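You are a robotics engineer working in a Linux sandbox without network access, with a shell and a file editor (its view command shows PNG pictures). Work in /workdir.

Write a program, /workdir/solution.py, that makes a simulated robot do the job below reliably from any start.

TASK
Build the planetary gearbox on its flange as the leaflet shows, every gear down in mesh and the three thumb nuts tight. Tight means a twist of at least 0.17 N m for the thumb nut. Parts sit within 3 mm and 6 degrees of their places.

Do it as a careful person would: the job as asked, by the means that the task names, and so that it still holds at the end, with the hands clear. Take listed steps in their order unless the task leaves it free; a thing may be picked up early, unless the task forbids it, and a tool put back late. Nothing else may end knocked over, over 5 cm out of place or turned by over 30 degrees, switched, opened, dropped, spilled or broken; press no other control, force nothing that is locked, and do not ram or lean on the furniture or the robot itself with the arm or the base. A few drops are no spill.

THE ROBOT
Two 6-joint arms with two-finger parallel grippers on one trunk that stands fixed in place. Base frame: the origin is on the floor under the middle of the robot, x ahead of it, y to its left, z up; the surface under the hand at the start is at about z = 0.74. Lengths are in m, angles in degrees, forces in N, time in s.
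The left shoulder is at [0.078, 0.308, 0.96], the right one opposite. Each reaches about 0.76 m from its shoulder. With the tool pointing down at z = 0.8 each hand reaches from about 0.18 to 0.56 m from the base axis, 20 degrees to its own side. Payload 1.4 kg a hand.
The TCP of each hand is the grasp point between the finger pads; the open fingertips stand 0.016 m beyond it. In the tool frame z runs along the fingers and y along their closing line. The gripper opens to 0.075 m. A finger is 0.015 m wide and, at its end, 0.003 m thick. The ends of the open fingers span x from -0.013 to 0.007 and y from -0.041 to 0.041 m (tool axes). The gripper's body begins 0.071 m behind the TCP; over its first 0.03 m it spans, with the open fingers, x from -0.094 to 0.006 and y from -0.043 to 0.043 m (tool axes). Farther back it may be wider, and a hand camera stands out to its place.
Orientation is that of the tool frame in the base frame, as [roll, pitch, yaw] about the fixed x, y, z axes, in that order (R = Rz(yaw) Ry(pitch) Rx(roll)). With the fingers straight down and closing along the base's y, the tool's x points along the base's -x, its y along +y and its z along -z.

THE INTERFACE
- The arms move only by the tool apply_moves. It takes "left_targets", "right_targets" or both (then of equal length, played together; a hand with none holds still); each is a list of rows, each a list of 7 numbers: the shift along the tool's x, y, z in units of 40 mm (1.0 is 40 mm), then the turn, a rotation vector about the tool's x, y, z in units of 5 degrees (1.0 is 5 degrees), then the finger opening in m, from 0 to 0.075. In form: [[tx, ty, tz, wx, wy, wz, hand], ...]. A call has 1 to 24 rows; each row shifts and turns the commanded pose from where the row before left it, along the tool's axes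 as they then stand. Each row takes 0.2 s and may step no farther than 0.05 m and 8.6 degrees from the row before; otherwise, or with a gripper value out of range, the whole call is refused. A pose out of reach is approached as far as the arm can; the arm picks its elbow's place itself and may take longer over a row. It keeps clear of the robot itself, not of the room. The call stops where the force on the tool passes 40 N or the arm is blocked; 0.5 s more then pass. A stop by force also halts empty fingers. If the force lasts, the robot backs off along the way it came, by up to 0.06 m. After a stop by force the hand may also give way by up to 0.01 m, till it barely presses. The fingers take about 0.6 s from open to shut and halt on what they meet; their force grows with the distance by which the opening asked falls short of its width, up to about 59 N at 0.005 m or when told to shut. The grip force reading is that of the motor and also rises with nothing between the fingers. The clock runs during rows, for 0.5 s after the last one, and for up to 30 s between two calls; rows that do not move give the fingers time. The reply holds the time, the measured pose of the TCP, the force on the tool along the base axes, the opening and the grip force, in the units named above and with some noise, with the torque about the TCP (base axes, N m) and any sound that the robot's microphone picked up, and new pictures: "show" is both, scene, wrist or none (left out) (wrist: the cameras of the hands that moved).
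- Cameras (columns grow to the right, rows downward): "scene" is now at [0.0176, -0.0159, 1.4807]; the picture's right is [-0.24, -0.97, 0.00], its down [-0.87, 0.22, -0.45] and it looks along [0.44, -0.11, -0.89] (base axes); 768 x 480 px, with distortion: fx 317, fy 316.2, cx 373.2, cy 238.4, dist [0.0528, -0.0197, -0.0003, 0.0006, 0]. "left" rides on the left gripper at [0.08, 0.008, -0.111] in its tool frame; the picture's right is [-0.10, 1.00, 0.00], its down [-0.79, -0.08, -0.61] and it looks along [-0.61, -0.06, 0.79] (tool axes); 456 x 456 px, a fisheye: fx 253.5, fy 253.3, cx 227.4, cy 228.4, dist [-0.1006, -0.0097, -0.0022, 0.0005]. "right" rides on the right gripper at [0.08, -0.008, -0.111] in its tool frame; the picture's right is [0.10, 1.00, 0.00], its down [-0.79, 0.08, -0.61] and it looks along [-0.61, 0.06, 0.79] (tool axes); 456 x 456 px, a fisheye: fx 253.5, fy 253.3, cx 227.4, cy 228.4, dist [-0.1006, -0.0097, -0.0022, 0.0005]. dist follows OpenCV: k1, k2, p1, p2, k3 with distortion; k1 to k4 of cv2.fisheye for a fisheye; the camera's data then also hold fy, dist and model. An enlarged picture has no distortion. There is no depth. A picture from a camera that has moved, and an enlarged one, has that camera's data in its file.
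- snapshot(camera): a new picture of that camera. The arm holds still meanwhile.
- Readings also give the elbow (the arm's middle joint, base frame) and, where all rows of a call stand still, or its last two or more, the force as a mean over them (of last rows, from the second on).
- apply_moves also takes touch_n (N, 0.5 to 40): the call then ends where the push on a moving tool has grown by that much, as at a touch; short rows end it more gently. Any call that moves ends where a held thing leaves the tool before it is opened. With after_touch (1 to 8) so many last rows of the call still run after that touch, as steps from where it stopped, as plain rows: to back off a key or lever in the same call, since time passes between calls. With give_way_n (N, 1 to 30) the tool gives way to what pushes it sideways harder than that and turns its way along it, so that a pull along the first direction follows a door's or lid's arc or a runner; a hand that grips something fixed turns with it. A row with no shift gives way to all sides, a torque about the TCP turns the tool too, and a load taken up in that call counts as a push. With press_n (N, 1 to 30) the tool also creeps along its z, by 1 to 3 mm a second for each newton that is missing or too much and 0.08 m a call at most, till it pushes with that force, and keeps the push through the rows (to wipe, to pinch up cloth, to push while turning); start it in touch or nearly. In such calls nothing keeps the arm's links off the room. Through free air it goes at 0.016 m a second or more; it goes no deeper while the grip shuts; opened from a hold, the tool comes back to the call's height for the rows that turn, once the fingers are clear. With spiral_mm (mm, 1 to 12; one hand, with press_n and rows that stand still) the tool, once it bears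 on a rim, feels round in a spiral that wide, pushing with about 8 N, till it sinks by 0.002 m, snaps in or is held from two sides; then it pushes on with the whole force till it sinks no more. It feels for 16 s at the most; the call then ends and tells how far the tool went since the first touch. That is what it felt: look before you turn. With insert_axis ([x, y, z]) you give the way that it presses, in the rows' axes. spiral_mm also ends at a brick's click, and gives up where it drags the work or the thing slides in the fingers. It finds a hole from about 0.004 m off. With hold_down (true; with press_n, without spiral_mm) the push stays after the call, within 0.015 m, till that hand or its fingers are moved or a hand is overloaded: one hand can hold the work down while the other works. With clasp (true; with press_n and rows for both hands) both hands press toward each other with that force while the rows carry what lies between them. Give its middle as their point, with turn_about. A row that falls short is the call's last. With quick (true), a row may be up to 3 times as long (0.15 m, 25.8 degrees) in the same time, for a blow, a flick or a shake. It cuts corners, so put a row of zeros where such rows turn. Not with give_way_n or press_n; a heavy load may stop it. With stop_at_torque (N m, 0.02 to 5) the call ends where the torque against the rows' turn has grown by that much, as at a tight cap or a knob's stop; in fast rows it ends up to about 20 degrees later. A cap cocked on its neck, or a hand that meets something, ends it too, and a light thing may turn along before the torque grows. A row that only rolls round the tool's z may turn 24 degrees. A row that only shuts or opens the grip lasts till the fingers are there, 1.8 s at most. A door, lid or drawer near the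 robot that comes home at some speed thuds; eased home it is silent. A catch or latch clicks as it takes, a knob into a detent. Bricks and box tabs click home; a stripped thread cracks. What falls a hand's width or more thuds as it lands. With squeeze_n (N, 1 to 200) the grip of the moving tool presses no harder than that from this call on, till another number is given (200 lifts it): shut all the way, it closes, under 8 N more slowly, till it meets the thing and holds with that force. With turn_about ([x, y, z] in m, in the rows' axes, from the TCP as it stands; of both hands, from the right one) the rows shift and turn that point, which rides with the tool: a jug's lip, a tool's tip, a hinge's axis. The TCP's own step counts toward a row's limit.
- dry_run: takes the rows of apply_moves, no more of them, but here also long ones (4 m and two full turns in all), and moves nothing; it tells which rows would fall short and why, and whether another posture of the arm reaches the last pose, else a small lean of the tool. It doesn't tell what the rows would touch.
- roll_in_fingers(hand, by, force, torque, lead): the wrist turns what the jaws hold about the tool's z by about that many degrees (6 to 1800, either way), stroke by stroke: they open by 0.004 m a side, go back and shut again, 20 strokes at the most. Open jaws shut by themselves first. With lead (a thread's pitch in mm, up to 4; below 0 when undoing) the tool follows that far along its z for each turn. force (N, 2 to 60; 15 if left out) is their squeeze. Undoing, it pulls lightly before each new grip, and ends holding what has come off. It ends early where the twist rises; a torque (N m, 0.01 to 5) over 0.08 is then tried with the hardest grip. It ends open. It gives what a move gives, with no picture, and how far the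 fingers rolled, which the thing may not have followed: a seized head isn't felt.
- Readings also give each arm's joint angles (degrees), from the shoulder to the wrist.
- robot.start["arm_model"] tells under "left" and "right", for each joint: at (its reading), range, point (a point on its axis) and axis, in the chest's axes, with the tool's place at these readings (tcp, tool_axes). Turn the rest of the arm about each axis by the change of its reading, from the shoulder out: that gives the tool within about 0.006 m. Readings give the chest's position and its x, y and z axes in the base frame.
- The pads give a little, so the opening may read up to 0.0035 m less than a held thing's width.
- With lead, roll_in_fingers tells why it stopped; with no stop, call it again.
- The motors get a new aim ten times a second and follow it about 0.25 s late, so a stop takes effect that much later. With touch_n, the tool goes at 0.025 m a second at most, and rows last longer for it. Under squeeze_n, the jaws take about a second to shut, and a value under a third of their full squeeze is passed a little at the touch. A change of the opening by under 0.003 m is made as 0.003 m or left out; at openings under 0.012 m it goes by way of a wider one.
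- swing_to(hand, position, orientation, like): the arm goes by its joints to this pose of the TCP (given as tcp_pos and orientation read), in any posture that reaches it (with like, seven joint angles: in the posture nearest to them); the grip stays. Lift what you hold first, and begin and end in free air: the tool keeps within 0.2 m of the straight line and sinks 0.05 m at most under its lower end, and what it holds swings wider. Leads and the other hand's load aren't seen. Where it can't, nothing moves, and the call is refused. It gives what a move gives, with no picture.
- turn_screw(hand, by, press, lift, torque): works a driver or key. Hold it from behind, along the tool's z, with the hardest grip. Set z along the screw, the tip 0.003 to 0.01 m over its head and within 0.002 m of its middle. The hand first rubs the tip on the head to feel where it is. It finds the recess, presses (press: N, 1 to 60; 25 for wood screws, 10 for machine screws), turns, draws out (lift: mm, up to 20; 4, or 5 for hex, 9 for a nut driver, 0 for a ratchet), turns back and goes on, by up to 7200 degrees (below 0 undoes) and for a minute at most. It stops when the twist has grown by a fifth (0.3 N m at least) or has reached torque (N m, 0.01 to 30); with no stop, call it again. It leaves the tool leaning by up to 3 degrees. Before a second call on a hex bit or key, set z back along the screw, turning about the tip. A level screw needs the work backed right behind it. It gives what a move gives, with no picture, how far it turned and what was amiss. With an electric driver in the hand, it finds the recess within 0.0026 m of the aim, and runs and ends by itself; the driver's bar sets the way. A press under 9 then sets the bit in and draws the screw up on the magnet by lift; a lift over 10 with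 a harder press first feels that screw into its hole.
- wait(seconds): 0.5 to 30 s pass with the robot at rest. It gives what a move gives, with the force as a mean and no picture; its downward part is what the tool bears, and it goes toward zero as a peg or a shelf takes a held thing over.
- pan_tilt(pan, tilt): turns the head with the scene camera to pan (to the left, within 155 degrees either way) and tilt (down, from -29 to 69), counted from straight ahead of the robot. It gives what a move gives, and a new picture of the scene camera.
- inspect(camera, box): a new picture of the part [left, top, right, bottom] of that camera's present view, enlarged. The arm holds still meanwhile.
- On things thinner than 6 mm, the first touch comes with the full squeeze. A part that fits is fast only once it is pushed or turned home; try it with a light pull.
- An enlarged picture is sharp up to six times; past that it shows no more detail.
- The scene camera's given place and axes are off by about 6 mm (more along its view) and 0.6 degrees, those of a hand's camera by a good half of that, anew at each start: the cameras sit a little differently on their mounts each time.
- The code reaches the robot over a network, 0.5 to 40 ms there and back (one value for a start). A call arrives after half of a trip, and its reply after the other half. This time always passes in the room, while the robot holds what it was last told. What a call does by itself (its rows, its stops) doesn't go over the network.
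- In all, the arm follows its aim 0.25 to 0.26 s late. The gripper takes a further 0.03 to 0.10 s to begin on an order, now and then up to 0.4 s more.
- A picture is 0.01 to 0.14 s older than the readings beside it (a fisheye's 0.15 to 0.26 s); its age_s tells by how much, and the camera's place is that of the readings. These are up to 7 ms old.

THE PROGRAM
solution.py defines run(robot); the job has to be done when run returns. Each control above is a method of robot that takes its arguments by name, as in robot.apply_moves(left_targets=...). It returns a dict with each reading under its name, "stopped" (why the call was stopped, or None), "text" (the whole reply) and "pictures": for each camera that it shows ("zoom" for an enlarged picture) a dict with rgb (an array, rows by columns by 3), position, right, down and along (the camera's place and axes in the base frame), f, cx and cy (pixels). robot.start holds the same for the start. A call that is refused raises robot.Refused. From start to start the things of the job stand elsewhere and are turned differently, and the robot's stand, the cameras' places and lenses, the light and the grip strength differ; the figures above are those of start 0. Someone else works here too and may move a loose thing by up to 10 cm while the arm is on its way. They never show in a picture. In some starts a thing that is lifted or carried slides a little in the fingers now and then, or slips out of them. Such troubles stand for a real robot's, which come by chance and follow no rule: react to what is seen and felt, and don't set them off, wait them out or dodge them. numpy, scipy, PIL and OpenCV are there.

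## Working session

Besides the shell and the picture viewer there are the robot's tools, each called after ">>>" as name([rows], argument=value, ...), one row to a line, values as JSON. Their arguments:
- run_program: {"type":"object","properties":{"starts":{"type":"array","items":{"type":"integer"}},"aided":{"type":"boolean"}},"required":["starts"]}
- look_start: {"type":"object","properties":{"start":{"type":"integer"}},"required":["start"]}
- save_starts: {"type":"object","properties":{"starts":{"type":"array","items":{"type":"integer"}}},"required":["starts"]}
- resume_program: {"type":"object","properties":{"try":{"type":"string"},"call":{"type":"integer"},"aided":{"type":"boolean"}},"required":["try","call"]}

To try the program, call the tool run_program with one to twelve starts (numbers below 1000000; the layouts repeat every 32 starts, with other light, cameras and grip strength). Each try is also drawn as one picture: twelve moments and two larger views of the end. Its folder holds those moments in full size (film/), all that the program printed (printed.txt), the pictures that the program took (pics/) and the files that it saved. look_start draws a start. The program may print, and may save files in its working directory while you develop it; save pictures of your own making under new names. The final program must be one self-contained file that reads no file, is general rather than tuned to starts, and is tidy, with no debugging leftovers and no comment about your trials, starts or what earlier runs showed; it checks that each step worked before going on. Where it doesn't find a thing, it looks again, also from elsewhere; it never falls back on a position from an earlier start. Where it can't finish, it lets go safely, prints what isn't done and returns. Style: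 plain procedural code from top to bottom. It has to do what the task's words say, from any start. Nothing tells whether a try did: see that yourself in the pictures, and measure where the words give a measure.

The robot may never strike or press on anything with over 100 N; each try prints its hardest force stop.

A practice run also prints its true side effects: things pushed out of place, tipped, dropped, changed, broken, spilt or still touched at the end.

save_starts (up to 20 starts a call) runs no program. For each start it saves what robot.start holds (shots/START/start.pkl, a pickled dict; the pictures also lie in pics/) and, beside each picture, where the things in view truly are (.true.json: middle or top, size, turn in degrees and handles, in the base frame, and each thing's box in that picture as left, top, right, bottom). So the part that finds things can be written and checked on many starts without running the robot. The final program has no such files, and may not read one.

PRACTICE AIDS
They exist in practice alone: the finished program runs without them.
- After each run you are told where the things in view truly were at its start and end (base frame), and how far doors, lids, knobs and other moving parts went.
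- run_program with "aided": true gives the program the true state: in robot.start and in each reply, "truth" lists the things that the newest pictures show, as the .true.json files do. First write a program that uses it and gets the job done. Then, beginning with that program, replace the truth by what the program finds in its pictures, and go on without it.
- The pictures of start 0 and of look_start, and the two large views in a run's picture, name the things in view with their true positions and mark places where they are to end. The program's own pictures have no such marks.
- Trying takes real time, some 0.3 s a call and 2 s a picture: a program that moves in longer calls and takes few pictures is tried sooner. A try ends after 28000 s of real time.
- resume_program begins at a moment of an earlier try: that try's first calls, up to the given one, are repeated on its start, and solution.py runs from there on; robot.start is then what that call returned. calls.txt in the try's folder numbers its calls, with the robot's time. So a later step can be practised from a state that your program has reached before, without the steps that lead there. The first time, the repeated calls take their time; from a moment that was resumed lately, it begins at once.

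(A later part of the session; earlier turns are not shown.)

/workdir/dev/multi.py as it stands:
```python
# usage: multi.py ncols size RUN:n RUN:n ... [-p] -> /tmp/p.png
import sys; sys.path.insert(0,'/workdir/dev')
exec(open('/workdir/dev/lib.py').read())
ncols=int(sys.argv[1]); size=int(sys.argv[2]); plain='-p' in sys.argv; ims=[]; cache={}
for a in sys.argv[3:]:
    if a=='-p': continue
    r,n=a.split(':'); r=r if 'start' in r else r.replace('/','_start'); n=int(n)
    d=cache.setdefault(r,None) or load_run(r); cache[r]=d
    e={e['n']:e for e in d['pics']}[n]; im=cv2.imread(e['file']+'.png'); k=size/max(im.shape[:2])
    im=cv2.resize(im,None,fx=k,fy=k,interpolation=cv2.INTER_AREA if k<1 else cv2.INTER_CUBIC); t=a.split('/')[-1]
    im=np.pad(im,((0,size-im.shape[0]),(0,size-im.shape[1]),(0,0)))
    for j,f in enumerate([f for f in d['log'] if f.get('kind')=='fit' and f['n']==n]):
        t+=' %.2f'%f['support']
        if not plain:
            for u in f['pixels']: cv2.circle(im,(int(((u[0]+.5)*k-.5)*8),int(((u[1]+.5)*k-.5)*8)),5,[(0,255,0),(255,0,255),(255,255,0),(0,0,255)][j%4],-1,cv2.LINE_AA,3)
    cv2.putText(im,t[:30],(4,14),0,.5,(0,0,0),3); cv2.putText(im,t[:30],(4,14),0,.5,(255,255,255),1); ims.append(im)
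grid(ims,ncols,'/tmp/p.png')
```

```bash
cd /workdir && grep -nE "NUT height|SCREW|SETBACK|FOUND|stroke" runs/037_start94/log.txt | sed -E 's/\[\(\[.*//' | cut -c1-170 | sed -n '30,140p' | grep -vE "stroke (210|1[0-9][0-9]|20[0-9]) " | cut -c1-150
```

```text
768:1467.2 p222 NUT height 88.27 sup 0.77 0.83 [ 0.4   0.83 -0.02] 
770:1479.8 p222    stroke -210 [ 0.32 -1.49 -1.79  0.23] lead [-0.25  0.66  1.67  0.74  1.8   1.07] M 0.09 F [3.78 3.05 5.64]
772:1491.7 p223 NUT height 87.91 sup 0.74 0.90 [-0.15  0.6   0.19] 
774:1501.5 p223    stroke -210 [ 0.3  -0.34 -1.4   0.6 ] lead [-0.39  0.56  1.93  0.66  1.8   1.3 ] M 0.10 F [3.9  3.83 5.65]
776:1513.5 p224 NUT height 87.16 sup 0.73 0.85 [ 1.17 -0.55 -0.06] 
778:1517.0 p224    stroke -12 [-0.39  0.63  0.31  0.2 ] lead [-0.63  3.35  0.88  0.18 -3.92  0.77] M 0.09 F [-5.61 -4.28  8.44]
779:1518.7 p224    stroke -12 [-0.3   0.72  0.24  0.53] lead [-0.58  3.36  0.82 -0.46 -3.65  1.15] M 0.09 F [-4.37 -4.1   8.74]
780:1520.5 p224    stroke -12 [-0.45  0.79  0.15  0.65] lead [-0.6   3.46  0.6  -0.86 -2.64  1.24] M 0.11 F [-3.86 -3.69  8.82]
781:1522.2 p224    stroke -12 [-0.32  0.64 -0.1   0.53] lead [-0.52  3.33  0.91 -1.7  -2.24  1.2 ] M 0.10 F [-6.14 -4.42  9.33]
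782:1524.0 p224    stroke -12 [-0.54  0.91 -0.01  1.11] lead [-0.65  3.56  0.53 -1.81 -1.15  1.63] M 0.12 F [-4.65 -3.87  9.05]
783:1525.7 p224    stroke -12 [-0.47  0.62 -0.33  0.99] lead [-0.59  3.55  0.65 -2.3  -1.3   1.56] M 0.14 F [-5.87 -4.41  9.57]
784:1527.5 p224    stroke -12 [-0.51  0.51 -0.29  1.25] lead [-0.62  3.84  0.58 -2.57 -0.08  1.78] M 0.21 F [-6.1  -3.83  9.57]
785:1529.0 p224    stroke -4 [-0.9   0.34 -0.25  1.57] lead [-0.68  3.34  1.76 -4.61 -0.75  2.03] M 0.24 F [-2.22 -0.82 12.26]
786:1530.6 p224    stroke -4 [-0.83  0.17 -0.21  1.68] lead [-0.7   3.74  0.66 -4.04 -0.58  2.13] M 0.25 F [-5.49 -3.93 10.11]
787:1532.1 p224    stroke -4 [-0.68  0.39 -0.44  1.68] lead [-0.7   4.66  1.36 -4.76 -0.27  2.12] M 0.27 F [-6.45 -4.51 14.25]
788:1533.6 p224    stroke -4 [-0.68  0.16 -0.26  1.89] lead [-0.69  2.97  2.58 -4.68  0.05  2.34] M 0.32 F [ 2.79  3.63 13.98]
789:1535.2 p224    stroke -4 [-0.85  0.37 -0.65  2.52] lead [-0.81  5.37  1.56 -4.56  0.33  2.83] M 0.36 F [-5.67 -3.48 15.54]
790:1536.7 p224    stroke -4 [-0.92  0.17 -0.4   2.48] lead [-0.87  3.92  2.76 -5.23  0.54  2.73] M 0.40 F [ 3.49  3.59 16.71]
791:1538.2 p224    stroke -4 [-0.82  0.37 -0.84  3.04] lead [-0.86  5.77  1.64 -4.65  0.39  3.28] M 0.43 F [-5.9  -3.03 17.01]
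792:1542.6 p225 NUT height 86.93 sup 0.72 0.93 [-0.26 -0.79  0.12] 
794:1545.9 p225 SCREW right [280.62 -67.5  832.  ] 320.73
798:1558.8 p227 NUT height 87.73 sup 0.52 0.55 [-2.7   0.17 -0.09] 
800:1573.0 p227    stroke -210 [ 1.53 -2.02 -1.02  0.13] lead [-0.32  0.3   1.55  0.81  1.92  0.9 ] M 0.06 F [4.15 4.98 4.33]
802:1585.1 p228 NUT height 87.96 sup 0.53 0.32 [0.27 1.08 0.2 ] 
803:1585.1 p228 SETBACK the nut can't be made out on its stud ['run', 'do_next_piece', 'screw_down', 'see_nut', 'lose']
809:1595.7 p231 FOUND nut stack [281.72 -67.01 832.67] tilt 0.86
814:1604.4 p238 SCREW right [ 325.78 -138.7   832.  ] 311.09
818:1625.6 p240 NUT height 91.84 sup 0.79 0.99 [-0.46 -0.13  0.22] 
820:1635.2 p240    stroke -210 [-0.45  0.46 -2.23  0.39] lead [-0.37 -0.11  1.99  0.56  2.3   1.18] M 0.12 F [3.5  2.94 4.48]
822:1647.0 p241 NUT height 91.47 sup 0.76 0.99 [0.41 0.35 0.05] 
824:1658.5 p241    stroke -210 [-0.18 -0.73 -1.59  0.65] lead [-0.52  0.22  1.89  0.51  3.    1.3 ] M 0.09 F [3.15 3.99 5.42]
826:1670.6 p242 NUT height 90.97 sup 0.77 1.00 [ 0.49  0.26 -0.1 ] 
828:1682.3 p242    stroke -210 [-0.85  0.51 -1.17  0.7 ] lead [-0.6   0.43  1.68  0.69  2.65  1.26] M 0.10 F [3.48 3.49 5.25]
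830:1694.4 p243 NUT height 90.48 sup 0.77 1.00 [ 1.1  -1.01  0.08] 
832:1705.1 p243    stroke -210 [-0.37 -1.08 -1.51  0.51] lead [-0.39  0.42  1.62  0.69  1.77  1.28] M 0.10 F [4.14 3.11 5.01]
834:1717.2 p244 NUT height 90.08 sup 0.78 0.99 [ 0.39  0.05 -0.1 ] 
836:1728.5 p244    stroke -210 [ 0.21 -1.81 -1.04  1.01] lead [-0.42  0.43  1.87  0.45  2.77  1.75] M 0.10 F [3.14 3.22 5.78]
838:1740.6 p245 NUT height 89.57 sup 0.78 0.93 [0.1  1.74 0.17] 
840:1751.9 p245    stroke -210 [-0.45 -0.84 -1.16  0.57] lead [-0.4   0.39  1.78  0.48  1.83  1.33] M 0.10 F [3.21 2.47 5.94]
842:1764.0 p246 NUT height 89.20 sup 0.77 0.92 [ 0.63 -0.32 -0.02] 
844:1775.2 p246    stroke -210 [ 0.24 -1.46 -1.85  0.35] lead [-0.34  0.33  1.67  0.69  1.66  1.17] M 0.09 F [3.94 2.29 5.38]
846:1787.3 p247 NUT height 88.57 sup 0.77 0.94 [ 0.52  1.1  -0.18] 
848:1798.5 p247    stroke -210 [ 0.28 -2.04 -1.12  0.33] lead [-0.38  0.69  1.49  0.78  2.08  1.11] M 0.08 F [4.19 3.42 6.38]
850:1810.6 p248 NUT height 88.35 sup 0.75 0.83 [0.12 1.3  0.16] 
852:1822.0 p248    stroke -210 [-0.81  0.88 -1.93  0.75] lead [-0.58  0.31  1.59  0.92  2.79  1.33] M 0.08 F [3.36 3.93 4.67]
854:1834.1 p249 NUT height 87.82 sup 0.73 0.87 [ 0.15 -0.26 -0.36] 
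856:1845.5 p249    stroke -210 [ 0.4  -1.89 -0.75  1.07] lead [-0.45  0.41  1.99  0.33  2.67  1.78] M 0.06 F [2.75 3.42 5.57]
858:1857.5 p250 NUT height 87.21 sup 0.75 0.89 [ 0.82  0.16 -0.31] 
860:1862.8 p250    stroke -12 [ 0.41 -0.44  0.94 -0.09] lead [ 0.73  2.93  0.9  -0.11 -2.34  0.79] M 0.07 F [-2.43 -4.6  10.01]
861:1864.5 p250    stroke -12 [ 0.55 -1.59  0.84  0.45] lead [-0.26  3.06  0.64 -0.71 -2.95  1.44] M 0.07 F [-4.08 -2.83  9.51]
862:1866.3 p250    stroke -12 [-0.09 -1.66  0.66  0.35] lead [-0.34  2.87  0.76 -1.55 -2.7   1.26] M 0.11 F [-4.6  -3.5   9.93]
863:1868.1 p250    stroke -12 [-0.67 -1.59  0.54  0.77] lead [-0.43  3.2   0.47 -1.89 -2.38  1.59] M 0.14 F [-3.49 -2.53 10.14]
864:1869.8 p250    stroke -12 [-1.29 -1.67  0.3   0.91] lead [-0.5   3.15  0.83 -2.92 -2.11  1.64] M 0.22 F [-4.83 -2.66 11.18]
865:1871.4 p250    stroke -4 [-1.81 -1.65  0.38  1.24] lead [-0.61  4.06  0.78 -4.38 -2.42  1.87] M 0.22 F [-3.88 -2.39 14.05]
866:1872.9 p250    stroke -4 [-2.04 -1.54  0.32  1.47] lead [-0.65  4.18  0.61 -4.38 -2.14  2.05] M 0.25 F [-4.07 -2.15 13.75]
867:1874.5 p250    stroke -4 [-2.19 -1.47  0.3   1.27] lead [-0.74  3.97  1.24 -5.32 -2.2   1.76] M 0.25 F [-5.8  -3.44 14.6 ]
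868:1876.0 p250    stroke -4 [-2.21 -1.46  0.3   1.71] lead [-0.78  3.2   0.94 -5.13 -2.58  2.15] M 0.21 F [-3.13 -1.26 12.94]
869:1877.5 p250    stroke -4 [-2.56 -1.38  0.15  1.79] lead [-0.78  4.03  1.11 -5.48 -1.5   2.22] M 0.31 F [-6.14 -2.98 15.16]
870:1879.1 p250    stroke -4 [-2.85 -1.39  0.3   1.88] lead [-0.83  3.65  1.17 -5.95 -1.39  2.26] M 0.30 F [-3.27 -1.37 14.2 ]
871:1880.6 p250    stroke -4 [-2.89 -1.21  0.09  1.96] lead [-0.88  4.66  1.13 -5.94 -1.09  2.3 ] M 0.39 F [-5.73 -2.54 17.61]
872:1882.1 p250    stroke -4 [-2.94 -0.9   0.07  2.41] lead [-0.96  4.71  1.64 -6.73 -0.78  2.65] M 0.40 F [-5.69 -2.42 18.22]
873:1886.3 p251 NUT height 87.00 sup 0.72 0.95 [ 1.03  1.03 -0.13] 
875:1889.6 p251 SCREW right [282.07 -68.49 832.  ] 321.02
879:1901.5 p253 NUT height 91.23 sup 0.58 0.97 [-2.12  0.14  0.48] 
881:1916.4 p253    stroke -210 [ 1.77 -1.75 -0.44  0.22] lead [-0.32  0.85  1.63  0.72  2.72  1.06] M 0.10 F [2.92 4.71 6.16]
883:1928.5 p254 NUT height 90.58 sup 0.53 0.93 [-2.59  2.12  0.41] 
885:1938.2 p254    stroke -210 [ 2.68 -2.49 -2.17  0.52] lead [-0.34  0.25  2.04  0.48  2.28  1.34] M 0.10 F [2.24 3.86 6.2 ]
887:1950.2 p255 NUT height 90.12 sup 0.49 0.95 [-2.2   2.1   0.39] 
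889:1961.8 p255    stroke -210 [ 1.84 -1.85 -2.39  0.45] lead [-0.18  0.37  1.6   1.    1.54  1.43] M 0.09 F [2.98 4.61 5.33]
891:1973.9 p256 NUT height 89.35 sup 0.55 0.66 [-1.82  0.92  0.07] 
893:1983.6 p256    stroke -210 [ 2.23 -2.34 -2.04  0.6 ] lead [-0.27  0.23  1.91  0.58  2.54  1.49] M 0.10 F [2.54 5.09 5.47]
895:1995.6 p257 NUT height 89.09 sup 0.53 0.82 [-3.11  2.91  0.07] 
897:2006.8 p257    stroke -210 [ 3.27 -3.45 -1.45  0.24] lead [-0.21  0.48  1.82  0.49  0.76  1.19] M 0.11 F [3.48 2.64 6.2 ]
899:2018.9 p258 NUT height 88.50 sup 0.55 0.78 [-3.28  3.93  0.19] 
901:2030.5 p258    stroke -210 [ 2.5  -2.53 -1.91  0.03] lead [-0.36  0.36  1.79  0.59  2.28  0.83] M 0.11 F [3.75 5.18 4.88]
903:2042.6 p259 NUT height 88.05 sup 0.55 0.87 [-2.35  2.63  0.18] 
905:2053.4 p259    stroke -210 [ 2.47 -2.5  -1.74  0.84] lead [-0.37  0.4   1.75  0.81  2.25  1.64] M 0.10 F [2.36 4.58 5.75]
907:2065.5 p260 NUT height 87.42 sup 0.55 0.87 [-2.76  2.58 -0.19] 
909:2070.3 p260    stroke -12 [-0.1   0.98  0.31  0.42] lead [ 0.67  2.98  0.83  0.04 -2.01  1.24] M 0.11 F [-0.1  -4.87  8.5 ]
910:2072.1 p260    stroke -12 [ 0.66  0.62 -0.18 -0.03] lead [-0.33  2.83  0.99 -0.62 -2.04  0.89] M 0.09 F [-3.88 -4.03 10.12]
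911:2073.8 p260    stroke -12 [ 0.94  0.7  -0.38  0.69] lead [-0.38  2.96  0.72 -0.98 -1.81  1.57] M 0.08 F [-2.86 -3.52  9.97]
912:2075.6 p260    stroke -12 [ 0.97  0.76 -0.48  0.68] lead [-0.45  3.11  0.44 -1.18 -1.54  1.47] M 0.08 F [-3.16 -2.86  9.35]
913:2077.3 p260    stroke -12 [ 1.4   0.63 -0.28  0.88] lead [-0.4   3.17  0.4  -1.57 -1.73  1.71] M 0.10 F [-3.05 -2.65  9.26]
914:2079.0 p260    stroke -12 [ 1.61  0.69 -0.53  0.43] lead [-0.37  3.14  0.37 -1.76 -1.25  1.29] M 0.09 F [-3.1  -3.32  9.16]
915:2080.8 p260    stroke -12 [ 1.81  0.4  -0.57  0.56] lead [-0.36  3.13  0.36 -1.98 -0.74  1.4 ] M 0.11 F [-3.55 -4.2   9.43]
916:2082.5 p260    stroke -12 [ 2.45 -0.11 -0.78  0.56] lead [-0.29  3.11  0.34 -2.02 -0.23  1.47] M 0.09 F [-2.65 -2.87  9.44]
917:2084.3 p260    stroke -12 [ 2.92 -0.17 -0.69  0.64] lead [-0.3   1.94  1.3  -1.91  0.25  1.53] M 0.12 F [ 1.94  2.51 10.11]
918:2086.0 p260    stroke -12 [ 3.07 -0.33 -0.75  0.42] lead [-0.24  1.13  1.9  -1.38  0.18  1.36] M 0.08 F [4.31 5.17 8.12]
919:2087.7 p260    stroke -12 [ 3.15 -0.86 -0.96  0.2 ] lead [-0.23  1.29  1.66 -2.21  0.58  1.14] M 0.07 F [3.57 4.34 8.96]
920:2089.5 p260    stroke -12 [ 3.2  -0.97 -1.08  0.42] lead [-0.3   1.35  1.6  -1.73  0.98  1.29] M 0.11 F [3.73 4.51 9.62]
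921:2091.2 p260    stroke -12 [ 3.29 -1.6  -1.52  0.43] lead [-0.23  1.28  1.61 -1.28  1.39  1.35] M 0.09 F [3.   2.81 8.71]
```

```bash
cd /workdir && python3 dev/multi.py 4 380 037/94:226 037/94:227 037/94:228 037/94:256 037/94:260 037/94:261 037/121:270 037/121:272; ls -la /tmp/p.png
```

```text
-rw-r--r-- 1 agent agent 1383633 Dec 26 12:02 /tmp/p.png
```

View /tmp/p.png

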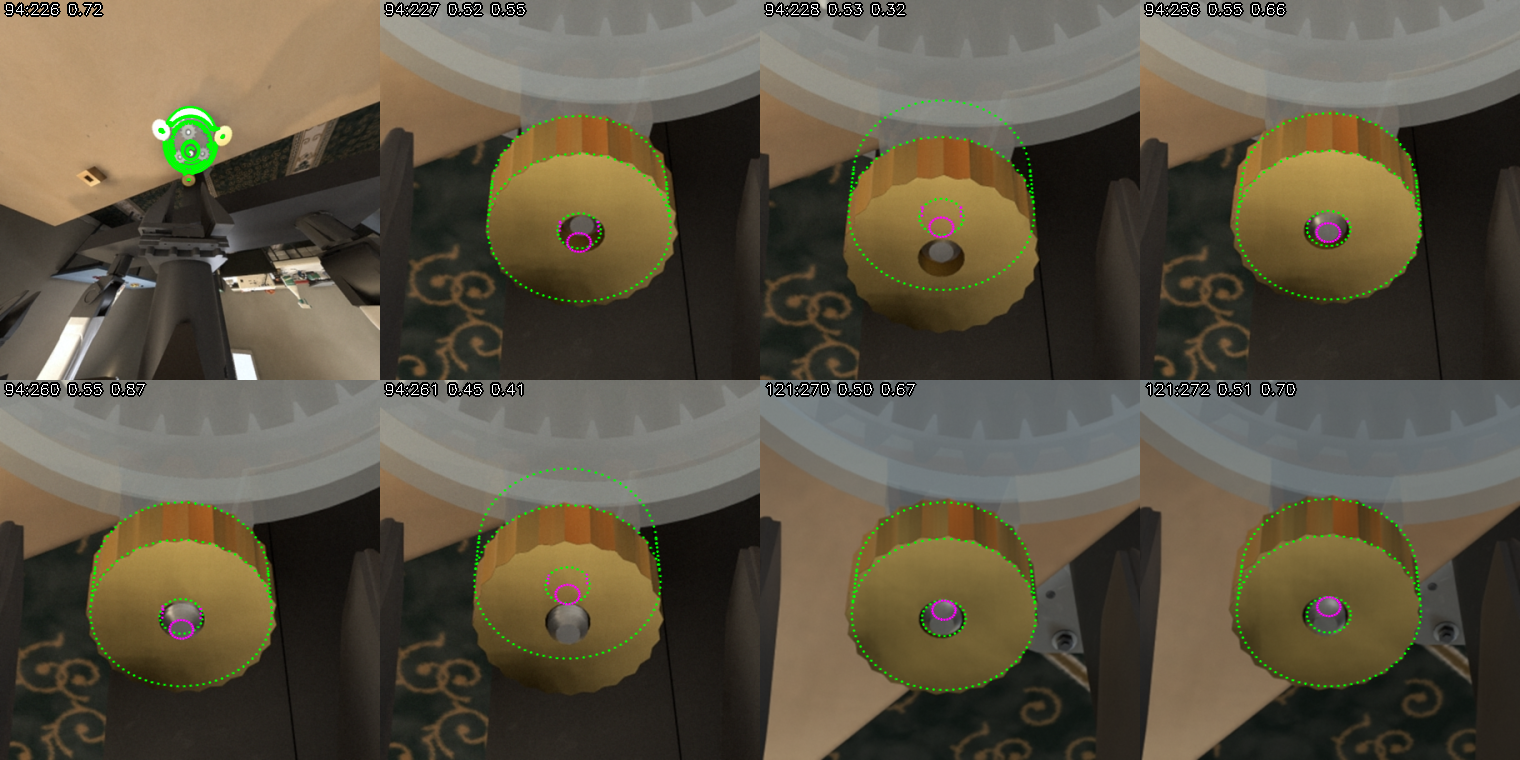

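```bash
cd /workdir && sed -n '921,1000p' runs/037_start94/log.txt | sed -E 's/\[\(\[.*//' | cut -c1-150; ls runs/037_start94 | head; grep -n "TIP" src/3*.py
```

```text
2091.2 p260    stroke -12 [ 3.29 -1.6  -1.52  0.43] lead [-0.23  1.28  1.61 -1.28  1.39  1.35] M 0.09 F [3.   2.81 8.71]
2093.0 p260    stroke -12 [ 3.17 -1.82 -1.61  0.3 ] lead [-0.25  0.94  2.08 -1.28  1.67  1.2 ] M 0.11 F [3.05 3.4  8.08]
2094.7 p260    stroke -12 [ 3.12 -1.97 -1.44  0.23] lead [-0.22  1.19  1.83 -0.36  1.95  1.16] M 0.07 F [3.76 4.11 7.7 ]
2096.4 p260    stroke -12 [ 2.46 -1.8  -1.55  0.46] lead [0.1  1.24 1.83 0.34 1.83 1.15] M 0.09 F [4.35 2.98 8.31]
2098.2 p260    stroke -12 [ 2.93 -2.55 -1.67  0.11] lead [0.23 1.35 1.7  1.18 1.76 0.94] M 0.10 F [4.43 3.5  8.76]
2108.9 p260    stroke 204 [-0.96  1.    0.65  0.19] lead [ 0.51 -1.42  1.09 -1.05 -0.36 -0.59] M -0.08 F [ 3.67  4.41 -0.61]
2109.8 p261 NUT height 88.22 sup 0.45 0.41 [ 1.56 -0.1  -0.13] 
2109.8 p261 SETBACK the nut can't be made out on its stud ['run', 'do_next_piece', 'screw_down', 'see_nut', 'lose']
2114.5 p261    travel right (0, 0, 0, False) spare 12.47 [309.97 -37.82 900.  ]
2120.2 p262 locate right flange sup 0.61 miss [-0.86 -0.62  2.72  0.1   0.04  0.53] surprise 12.92 radius 4.10
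2120.2 p262    left [-0.41 -0.3   0.09  0.18  0.03  0.07] T [325.58 -89.76] -87.42
2120.2 p263 HUNT nut [282.37 -66.78] top 110.10 sup 0.89 [281.64 -67.63 828.75] tilt 0.37
2120.2 p264 find nut 0.73 [ 0.35  0.09 -0.64 -0.42 -1.43 -0.01] tilt 1.85
2120.2 p264 FOUND nut stack [282.37 -66.92 827.92] tilt 1.94
2122.8 p264    travel right (0, 0, 0, False) spare 22.10 [ 161.33 -517.71  960.  ]
2128.7 p271 survey holder 0 [0.82]
2128.7 p271 SURVEY True missing {} lying []
2128.7 p271 CHECKPOINT 1362 built 16
2128.7 p271 SCREW right [279.43 -67.74 827.92] 319.74
2132.2 p271    travel right (135, 0, 0, False) spare 6.83 [279.87 -67.98 875.  ]
2144.8 p272 locate right flange sup 0.67 miss [ 1.39  2.18  0.72  0.53  0.12 -0.01] surprise 3.72 radius 11.49
2144.8 p272    left [0.09 0.42 0.59 0.46 0.12 0.01] T [324.23 -88.74] -87.15
2148.9 p273 NUT height 87.82 sup 0.72 0.87 [-0.12 -0.8   0.19] 
2150.3 p273    settled 1 [ 0.03 -0.18 -0.51  0.12  0.53 -0.45]
2159.5 p273    stroke -210 [-0.18 -0.23 -1.46  0.56] lead [-0.38  0.15  1.93  0.32  2.04  1.37] M 0.08 F [2.44 3.87 4.05]
2170.5 p273    stroke 210 [1.96 0.05 1.6  0.03] lead [ 0.58 -1.2   0.88 -0.78  0.42 -0.52] M -0.05 F [ 4.13  4.69 -0.22]
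2171.4 p274 NUT height 87.18 sup 0.74 0.92 [ 0.97 -0.45 -0.08] 
2175.1 p274    settled 2 [-0.56  0.03 -0.59  0.32  0.17 -0.04]
2178.4 p274    stroke -12 [ 0.67 -0.37  0.19  0.55] lead [-0.04  3.03  0.84 -0.05 -4.03  1.32] M 0.08 F [-1.57 -3.72  9.48]
2180.1 p274    stroke -12 [ 0.52 -0.58  0.11  0.31] lead [-0.45  2.94  0.91 -0.82 -3.73  1.15] M 0.11 F [-3.43 -3.9   9.15]
2181.9 p274    stroke -12 [ 0.16 -0.92 -0.06  0.4 ] lead [-0.44  3.22  0.59 -1.17 -3.48  1.23] M 0.07 F [-3.27 -3.11 10.5 ]
2183.6 p274    stroke -12 [-0.06 -1.27 -0.48  0.19] lead [-0.37  2.9   0.87 -2.06 -2.28  1.09] M 0.11 F [-4.57 -3.89  9.65]
2185.4 p274    stroke -12 [-0.68 -1.13 -0.51  0.76] lead [-0.48  3.21  0.43 -2.13 -1.74  1.53] M 0.14 F [-2.82 -2.57  9.93]
2187.1 p274    stroke -12 [-1.05 -1.14 -0.6   1.19] lead [-0.59  3.31  0.67 -2.91 -1.38  1.84] M 0.28 F [-4.52 -4.61 11.41]
2188.6 p274    stroke -4 [-1.32 -1.53 -0.44  1.26] lead [-0.57  3.42  1.04 -5.21 -1.68  1.93] M 0.21 F [-3.92 -2.85 12.37]
2190.2 p274    stroke -4 [-1.66 -1.3  -0.44  1.44] lead [-0.65  4.55  1.1  -5.41 -1.35  2.03] M 0.22 F [-5.19 -4.1  15.74]
2191.7 p274    stroke -4 [-1.71 -1.21 -0.48  1.83] lead [-0.72  3.54  0.87 -5.24 -0.36  2.35] M 0.28 F [-3.27 -2.55 13.  ]
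2193.3 p274    stroke -4 [-1.99 -1.07 -0.44  2.03] lead [-0.84  4.47  1.18 -5.09 -0.16  2.42] M 0.34 F [-4.44 -4.31 14.85]
2194.8 p274    stroke -4 [-1.91 -1.22 -0.46  2.27] lead [-0.84  3.83  1.34 -6.19 -0.62  2.64] M 0.41 F [-2.75 -1.38 15.1 ]
2196.3 p274    stroke -4 [-2.24 -1.2  -0.57  2.83] lead [-0.92  4.03  1.3  -6.29 -0.21  3.12] M 0.36 F [-3.67 -1.8  15.21]
2197.9 p274    stroke -4 [-2.07 -1.3  -0.68  2.95] lead [-0.94  4.04  1.26 -6.23  0.08  3.22] M 0.47 F [-4.22 -2.55 15.06]
2202.0 p275 NUT height 86.99 sup 0.75 0.89 [0.48 0.69 0.29] 
2209.2 p275    travel right (0, 0, 0, False) spare 2.21 [ 161.33 -517.71  960.  ]
calls.txt
film
film.png
log.pkl
log.txt
pics
printed.txt
solution.py
state_0086.pkl
state_0116.pkl
src/35_parts.py:133:HUB, TIP = part_shape("planet's hub"), part_shape("stud's tip")
```

```bash
cd /workdir && cat dev/nutstat.py | head -40; cat dev/r.py; cat dev/multi.py; cat src/05_dbg.py | sed -n 1,72p; grep -n "def search" -A28 src/40_fit.py; grep -n "def candidates" -A28 src/40_fit.py; grep -n "def disc_of_shifts" -A6 src/*.py
```

```text
import re,glob,sys,numpy as np
rows=[];ends=[]
for f in sorted(sum([glob.glob(f'runs/{r}_start*/log.txt') for r in sys.argv[1:]],[])):
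    prev=None;turned=0;Ms=[]
    for l in open(f):
        if 'SCREW' in l: prev=None;turned=0
        m=re.search(r'stroke (-\d+) \[(.*?)\].* M (\S+)',l)
        if m: turned-=int(m[1]); Ms.append((int(m[1]),float(m[3]),float(m[2].split()[2])))
        m=re.search(r'p(\d+) NUT height (\S+) sup (\S+) (\S+)',l)
        if m:
            h=float(m[2])
            rows.append((f[5:-8],int(m[1]),h,float(m[3]),float(m[4]),np.nan if prev is None else h-(prev-turned/360*.8),turned))
            if Ms and Ms[-1][0]==-4: ends.append((f[5:-8],h,[x[1] for x in Ms[-6:]],Ms[-1][2], len([x for x in Ms if x[0]==-4])))
            prev=h;turned=0;Ms=[]
d=np.array([r[2:] for r in rows])
print(len(d),'dev pct',np.nanpercentile(d[:,3],[0,1,5,50,95,99,100]).round(2))
print('sup',np.percentile(d[:,1],[0,1,5,50]),'tip',np.percentile(d[:,2],[0,1,5,50]))
print('first',np.percentile(d[np.isnan(d[:,3]),0],[0,5,50,95,100]))
for r in rows:
    if abs(r[5])>0.35 or r[4]<0.7 or r[3]<0.55: print(r[0],r[1],np.round(r[2:],2))
print('end heights',np.percentile([e[1] for e in ends],[0,5,50,95,100]), 'n4',np.percentile([e[4] for e in ends],[0,5,50,95,100]))
for e in ends:
    if e[3]<-1.5 or e[4]>10: print(e)
import sys; sys.path.insert(0,'/workdir/dev')
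exec(open('/workdir/dev/lib.py').read())
def state(run,k=-1):
    st=pickle.load(open(sorted(glob.glob('/workdir/runs/'+run+'/state_*.pkl'))[k],'rb'))
    arms.update(st['arms']); things[:]=st['things']; scene.update(st['scene']); work.update(st['work']); return st
# usage: multi.py ncols size RUN:n RUN:n ... [-p] -> /tmp/p.png
import sys; sys.path.insert(0,'/workdir/dev')
exec(open('/workdir/dev/lib.py').read())
ncols=int(sys.argv[1]); size=int(sys.argv[2]); plain='-p' in sys.argv; ims=[]; cache={}
for a in sys.argv[3:]:
    if a=='-p': continue
    r,n=a.split(':'); r=r if 'start' in r else r.replace('/','_start'); n=int(n)
    d=cache.setdefault(r,None) or load_run(r); cache[r]=d
    e={e['n']:e for e in d['pics']}[n]; im=cv2.imread(e['file']+'.png'); k=size/max(im.shape[:2])
    im=cv2.resize(im,None,fx=k,fy=k,interpolation=cv2.INTER_AREA if k<1 else cv2.INTER_CUBIC); t=a.split('/')[-1]
    im=np.pad(im,((0,size-im.shape[0]),(0,size-im.shape[1]),(0,0)))
    for j,f in enumerate([f for f in d['log'] if f.get('kind')=='fit' and f['n']==n]):
        t+=' %.2f'%f['support']
        if not plain:
            for u in f['pixels']: cv2.circle(im,(int(((u[0]+.5)*k-.5)*8),int(((u[1]+.5)*k-.5)*8)),5,[(0,255,0),(255,0,255),(255,255,0),(0,0,255)][j%4],-1,cv2.LINE_AA,3)
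    cv2.putText(im,t[:30],(4,14),0,.5,(0,0,0),3); cv2.putText(im,t[:30],(4,14),0,.5,(255,255,255),1); ims.append(im)
grid(ims,ncols,'/tmp/p.png')
#DBGFILE
import pickle, time, traceback
LOG = []
TXT = []
CUR = {"tag": "", "pic": 0, "truth": None}


def trace(*a):
    t = max([x.get("t", 0) for x in arms.values()] + [0])
    TXT.append("%6.1f p%-3d " % (t, CUR["pic"]) + " ".join(
        np.array2string(x, precision=2, suppress_small=True, max_line_width=300) if isinstance(x, np.ndarray)
        else "%.2f" % x if isinstance(x, float) else str(x) for x in a))


def trace_move(arm, piece, reply):
    LOG.append(dict(kind="move", tag=CUR["tag"], hand=arm["hand"], t=reply["t"], path=np.array(piece), q=arm["q"].copy(), width=arm["width"], grip=arm["grip"],
                    force=arm["force"], moment=arm["moment"], stopped=reply["stopped"]))
    extra = [k for k in reply if "sound" in k or "heard" in k]
    if reply["stopped"] or extra:
        trace("STOP/SOUND", arm["hand"], reply["stopped"], [(k, reply[k]) for k in extra])


def trace_picture(camera, reply, **more):
    CUR["pic"] += 1
    CUR["truth"] = reply.get("truth")
    LOG.append(dict(kind="pic", tag=CUR["tag"], camera=camera, n=CUR["pic"], truth=reply.get("truth"),
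                    q={h: a["q"].copy() for h, a in arms.items()}, aim={h: a["aim"].copy() for h, a in arms.items()}, errors={h: a["errors"].copy() for h, a in arms.items()}, mount={h: a["mount"] for h, a in arms.items()}, tool={h: tool_now(a) for h, a in arms.items()}, width={h: a["width"] for h, a in arms.items()}, **more))


def trace_end(robot):
    pickle.dump(dict(log=LOG, start={k: v for k, v in robot.start.items()}), open("log.pkl", "wb"))
    open("log.txt", "w").write("\n".join(TXT) + "\n")


SC = np.array([1, 1, 1, np.pi / 180, np.pi / 180, np.pi / 180])


def trace_fit(view, group, T, others, support, note=""):
    P, D = visible_edges(view, group, T, others)
    kinds = lambda items: [s.get("kind") for s, *_ in items]
    LOG.append(dict(kind="fit", tag=CUR["tag"], n=view.get("number"), pixels=project(view, apply(T, P)).astype(np.float32), support=support, note=note, T=T, pose=view["pose"],
                    group=list(zip(kinds(group), [p for _, p in group])), others=list(zip(kinds(others), [p for _, p in others])),
                    blockers=list(zip(kinds(view["blockers"]), [b[1] for b in view["blockers"]]))))


class Counting:
    def __init__(self, robot):
        self.robot, self.calls, self.start, self.Refused = robot, 0, robot.start, robot.Refused

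    def __getattr__(self, name):
        def call(**options):
            self.calls += 1
            return getattr(self.robot, name)(**options)
        return call


def checkpoint(robot):
    state = dict(arms={h: {k: v for k, v in a.items() if k != "robot"} for h, a in arms.items()}, things=things, scene=scene, work=work)
    for a in state["arms"].values():
        a["lens"] = dict(a["lens"], image=np.zeros((456, 456, 0)))
    pickle.dump(state, open("state_%04d.pkl" % robot.calls, "wb"))
    trace("CHECKPOINT", robot.calls, "built", len(stack()))
    trace_end(robot)


def restore(robot, blob):
    import base64, zlib
    state = pickle.loads(zlib.decompress(base64.b64decode(blob)))
    arms.update({h: dict(a, robot=robot) for h, a in state["arms"].items()})
    things[:] = state["things"]
    scene.update(state["scene"])
    work.update(state["work"])
214:def search(views, group, poses, shifts, step, spread, others=(), tries=3):
215-    fits = candidates(views, group, poses, shifts, step, spread, others, tries)
216-    return max(fits, key=lambda fit: fit[1], default=(poses[0], 0.0, covariance(spread)))
199:def candidates(views, group, poses, shifts, step, spread, others, tries):
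200-    """Sweeps round the poses and refines the best few distinct candidates."""
201-    scores = sweep(views, group, poses, shifts, step, others if norm(shifts[:, :2]).max() < 29 else ())
202-    fits = []
203-    for _ in range(tries):
204-        i, j = np.unravel_index(scores.argmax(), scores.shape)
205-        if scores[i, j] <= 0:
206-            break
207-        start = shifted(poses[i], shifts[j])
208-        prior = shifted(start, [0, 0, -shifts[j][2]])
209-        fits.append(refine(views, group, start, prior, spread, others, reach=max(1.0, 1.2 * step)))
210-        scores[max(0, i - 1):i + 2, norm(shifts - shifts[j]) < 2.3 * step] = 0
211-    return fits
212-
213-
214-def search(views, group, poses, shifts, step, spread, others=(), tries=3):
215-    fits = candidates(views, group, poses, shifts, step, spread, others, tries)
216-    return max(fits, key=lambda fit: fit[1], default=(poses[0], 0.0, covariance(spread)))
src/40_fit.py:187:def disc_of_shifts(radius, step, heights=(0,)):
src/40_fit.py-188-    line = np.arange(-np.ceil(radius / step), np.ceil(radius / step) + 1) * step
src/40_fit.py-189-    grid = np.stack(np.meshgrid(line, line, np.array(heights, float)), -1).reshape(-1, 3)
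src/40_fit.py-190-    return grid[norm(grid[:, :2]) <= radius + 0.01]
src/40_fit.py-191-
src/40_fit.py-192-
src/40_fit.py-193-def spun(T, reach, step):
```

```bash
cd /workdir && cat src/50_look.py; sed -n 1,60p dev/lib.py
```

```text
# ---------------------------------------------------------------- looking with a hand's camera

LEAST_SUPPORT = 0.55


def zoom_box(view, p, half, least):
    rows, columns = view["image"].shape[:2]
    size = np.array([columns, rows])
    reach = size / rows * np.clip(half * scale_at(view, p), least, rows / 2 - 1)
    middle = np.clip(project(view, p), reach, size - reach)
    return [int(round(x)) for x in (*(middle - reach), *(middle + reach))]


def look(arm, p, half):
    """An enlarged picture of what lies within half of the point p."""
    hand = arm["hand"]
    box = zoom_box(dict(arm["lens"], pose=tool_now(arm) @ arm["mount"]), p, half, 38)
    reply = arm["robot"].inspect(camera=hand, box=box)
    view = make_view(reply["pictures"]["zoom"])
    trace_picture(hand, reply)  #DBG
    view["number"] = CUR["pic"]  #DBG
    return posed(arm, view)


def posed(arm, view):
    """Sets a view's pose, and what of the hand is in its way, from the arm as it stands."""
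    tool = tool_now(arm)
    view["pose"] = tool @ arm["mount"]
    view["blockers"] = [(gripper_shape(round(arm["width"])), tool, 0.9)]
    if arm["held"]:
        view["blockers"].append((SHAPES[arm["held"]["kind"]], tool @ arm["hold"], 0.9))
    return view


def calibrate_mount(arm):
    """Finds how the camera sits on the hand from the outline of the fingers at two openings."""
    views, groups = [], []
    for opening in (60, 25):
        relax(arm, 6, opening)
        views.append(dict(look(arm, apply(tool_now(arm), [-8, 0, -6]), opening / 2 + 24), pose=arm["given mount"], blockers=[]))
        groups.append([(gripper_shape(arm["width"]), np.eye(4))])
    shifts = np.stack(np.meshgrid(*[np.arange(-9, 9.1, 1.0)] * 3), -1).reshape(-1, 3)
    scores = sum(sweep([view], group, [np.eye(4)], shifts, 1.5)[0] for view, group in zip(views, groups))
    T, prior = frame(shifts[scores.argmax()]), np.eye(4)
    loose = np.array([4, 4, 4, 0.3 * DEG, 0.3 * DEG, 0.3 * DEG])
    for _ in range(2):
        first, first_support, spread = refine(views[:1], groups[0], T, prior, loose)
        T, support, _ = refine(views[1:], groups[1], first, first, spread)
    trace("mount", arm["hand"], difference(T, np.eye(4)) / SC, first_support, support)  #DBG
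    arm["mount"] = inverse(T) @ arm["given mount"]
    return min(first_support, support) > 0.5


def expected_spread(arm, T):
    """How the fit of the landmark at T depends on the arm's errors, and the covariance that it is expected to have."""
    J = jacobian(arm, arm["now"], T[:3, 3])
    H = np.c_[-J @ error_terms(arm, arm["now"]), -np.eye(6)[:, :3], np.eye(6)]
    unmodelled = J @ np.diag(np.square(np.array([0.1, 0.05, 0.05, 0.08, 0.08, 0.1]) * DEG)) @ J.T
    return H, H @ arm["doubt"] @ H.T + unmodelled + covariance([0.25, 0.25, 0.25, 0.1 * DEG, 0.1 * DEG, 0.1 * DEG])


def set_landmark(arm, thing, shift, yaw):
    arm["landmark"] = thing
    arm["errors"][14:], arm["doubt"][14:], arm["doubt"][:, 14:] = 0, 0, 0
    arm["doubt"][14:, 14:] = covariance([shift, shift, *ERROR_SPREAD[16:19], yaw])


def landmark_pose(arm):
    """Where the arm expects its landmark: the table's height and slope, as the arm finds them, differ from place to place."""
    return nudged(arm["landmark"]["T"], arm["errors"][14:])


def fit_landmark(arm, view, radius):
    """Finds the landmark, which stands on the table, in a view within radius of where it is thought to be."""
    thing, T = arm["landmark"], landmark_pose(arm)
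    spread = expected_spread(arm, T)[1]
    step = np.clip(radius / 6, 1.2, max(2.0, SIZE[thing["kind"]] / 13))
    layer = max(4.0, 3 * step)
    layers = int(2.5 * np.sqrt(spread[2, 2]) / layer)
    turning = min(2.5 * np.sqrt(spread[5, 5]), PERIOD.get(thing["kind"], 0) / 2 * DEG)
    shifts = disc_of_shifts(radius, step, np.arange(-layers, layers + 1) * layer)
    loose = spread + covariance([radius / 2, radius / 2, 0, 0, 0, turning / 2])
    fits = [refine([view], group_of(thing), T, T, loose, neighbours(thing), 2.0),
            search([view], group_of(thing), spun(T, turning, step / SIZE[thing["kind"]]), shifts, step, loose, neighbours(thing))]
    T = max(fits, key=lambda fit: fit[1])[0]
    return refine([view], group_of(thing), T, landmark_pose(arm), loose, neighbours(thing), 1.0)[:2]


def locate(arm, thing, radius=8.0, view=None):
    """Measures a thing on the table in a picture, and from it the arm's own errors. Returns the view, or None."""
    if arm["landmark"] is not thing:
        set_landmark(arm, thing, 3.0, 5 * DEG)
    radius = max(radius, 2.5 * np.sqrt(np.trace(expected_spread(arm, thing["T"])[1][:2, :2])))
    view = view or look(arm, middle_of(thing), max(SIZE[thing["kind"]], HEIGHT[thing["kind"]] * 0.6) + radius)
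    T, support = fit_landmark(arm, view, radius)
    if thing["kind"] not in PERIOD:
        T = T @ upright(yaw=yaw_of(inverse(T) @ thing["T"]))
    H, spread = expected_spread(arm, thing["T"])
    miss = difference(T, landmark_pose(arm))
    surprise = miss @ np.linalg.solve(spread, miss)
    trace("locate", arm["hand"], thing["kind"], "sup", support, "miss", miss / SC, "surprise", float(surprise), "radius", float(radius))  #DBG
    trace_fit(view, group_of(thing), T, neighbours(thing), support)  #DBG
    if support < LEAST_SUPPORT:
        return None
    flat = np.array([1, 1, 0, 0, 0, 1])
    if surprise > 30:
        move_thing(thing, nudged(thing["T"], miss * flat))
        set_landmark(arm, thing, 10.0, 10 * DEG)
        H, spread = expected_spread(arm, thing["T"])
    T, support, after = refine([view], group_of(thing), T, landmark_pose(arm), spread, neighbours(thing), 0.8, 0.1 / SIZE[thing["kind"]])
    gain = arm["doubt"] @ H.T @ np.linalg.inv(spread)
    arm["errors"] += gain @ difference(T, landmark_pose(arm))
    arm["doubt"] += covariance(0.01 * ERROR_SPREAD) - gain @ (spread - after) @ gain.T
    move_thing(thing, nudged(thing["T"], arm["errors"][14:] * flat))
    arm["errors"][14:] *= 1 - flat
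    before = view["pose"]
    view["seen at"] = posed(arm, view)["pose"] @ inverse(before) @ T
    trace("   left", difference(view["seen at"], thing["T"]) / SC, "T", thing["T"][:2, 3], yaw_of(thing["T"]) / DEG)  #DBG
    return view
import glob,json,pickle,sys,os
for _f in sorted(glob.glob('/workdir/src/*.py')): exec(compile(open(_f).read(),_f,'exec'))
exec(open('/workdir/dev/plot.py').read())
np.set_printoptions(precision=2,suppress=True,linewidth=200)
def load_pic(path):
    j=json.load(open(path+'.json')); j['rgb']=cv2.imread(path+'.png')[:,:,::-1].copy(); return j
def overlay(view,items,k=2,crop=None,others=()):
    im=cv2.resize(view['image'][:,:,::-1].clip(0,255).astype(np.uint8),None,fx=k,fy=k,interpolation=cv2.INTER_CUBIC); allp=[]
    for n,(g,T) in enumerate(items):
        P,D=visible_edges(view,g,T,others)
        if not len(P): continue
        px=project(view,apply(T,P)); allp.append(px)
        for u in px: cv2.circle(im,(int(((u[0]+.5)*k-.5)*8),int(((u[1]+.5)*k-.5)*8)),7,[(0,255,0),(255,0,255),(255,255,0),(0,0,255)][n%4],-1,cv2.LINE_AA,3)
    if crop and allp:
        a=np.vstack(allp)*k; c=(a.min(0)+a.max(0))/2; w=(a.max(0)-a.min(0)).max()*.58
        im=cv2.warpAffine(im,np.array([[1,0,w-c[0]],[0,1,w-c[1]]])*crop/(2*w),(crop,crop),flags=cv2.INTER_AREA)
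    return im
KEY={'gearbox flange':'flange','bronze bush':'bush','blue output carrier':'blue','orange sun carrier':'orange','ring gear':'ring','planet gear':'planet','red sun gear':'red','gearbox cover':'cover','thumb nut':'nut','carrier holder':'holder'}
I4=np.eye(4)
def load_run(R):
    if not R.startswith('/'): R=sorted(glob.glob('/workdir/runs/'+R+'*'))[0]
    d=pickle.load(open(R+'/log.pkl','rb')); files=[f[:-4] for f in sorted(glob.glob(R+'/pics/*.png'),key=lambda f:int(os.path.basename(f).split('_')[0])) if not os.path.basename(f).startswith('000')]
    pics=[e for e in d['log'] if e.get('kind')=='pic']
    for e,f in zip(pics,files[max(0,len(files)-len(pics)):]): e['file']=f
    d['pics']=pics; d['dir']=R; d['nfiles']=len(files)
    return d
class FakeRobot:
    def __init__(s,start): s.start=start
def truthT(t): return upright(t['centre'][0]*1000,t['centre'][1]*1000,740,t['yaw']*DEG)
SH=dict(SHAPES); SH[HUB['kind']]=HUB; SH[TIP['kind']]=TIP
def fit_view(d,f):
    e=[p for p in d['pics'] if p['n']==f['n']][0]; v=dict(make_view(load_pic(e['file'])),pose=f['pose']); h=e['camera']
    v['blockers']=[((SHAPES[k] if k else gripper_shape(round(e['width'][h]))),T,0.9) for k,T in f['blockers']]
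    return v,[(SH[k],T) for k,T in f['group']],[(SH[k],T) for k,T in f['others']]
def fits_of(d,kind=None,note=None):
    cam={p['n']:p['camera'] for p in d['pics']}
    return [f for f in d['log'] if f.get('kind')=='fit' and cam.get(f['n'],'scene')!='scene' and kind in (None,f['group'][0][0]) and note in (None,f['note'])]
```

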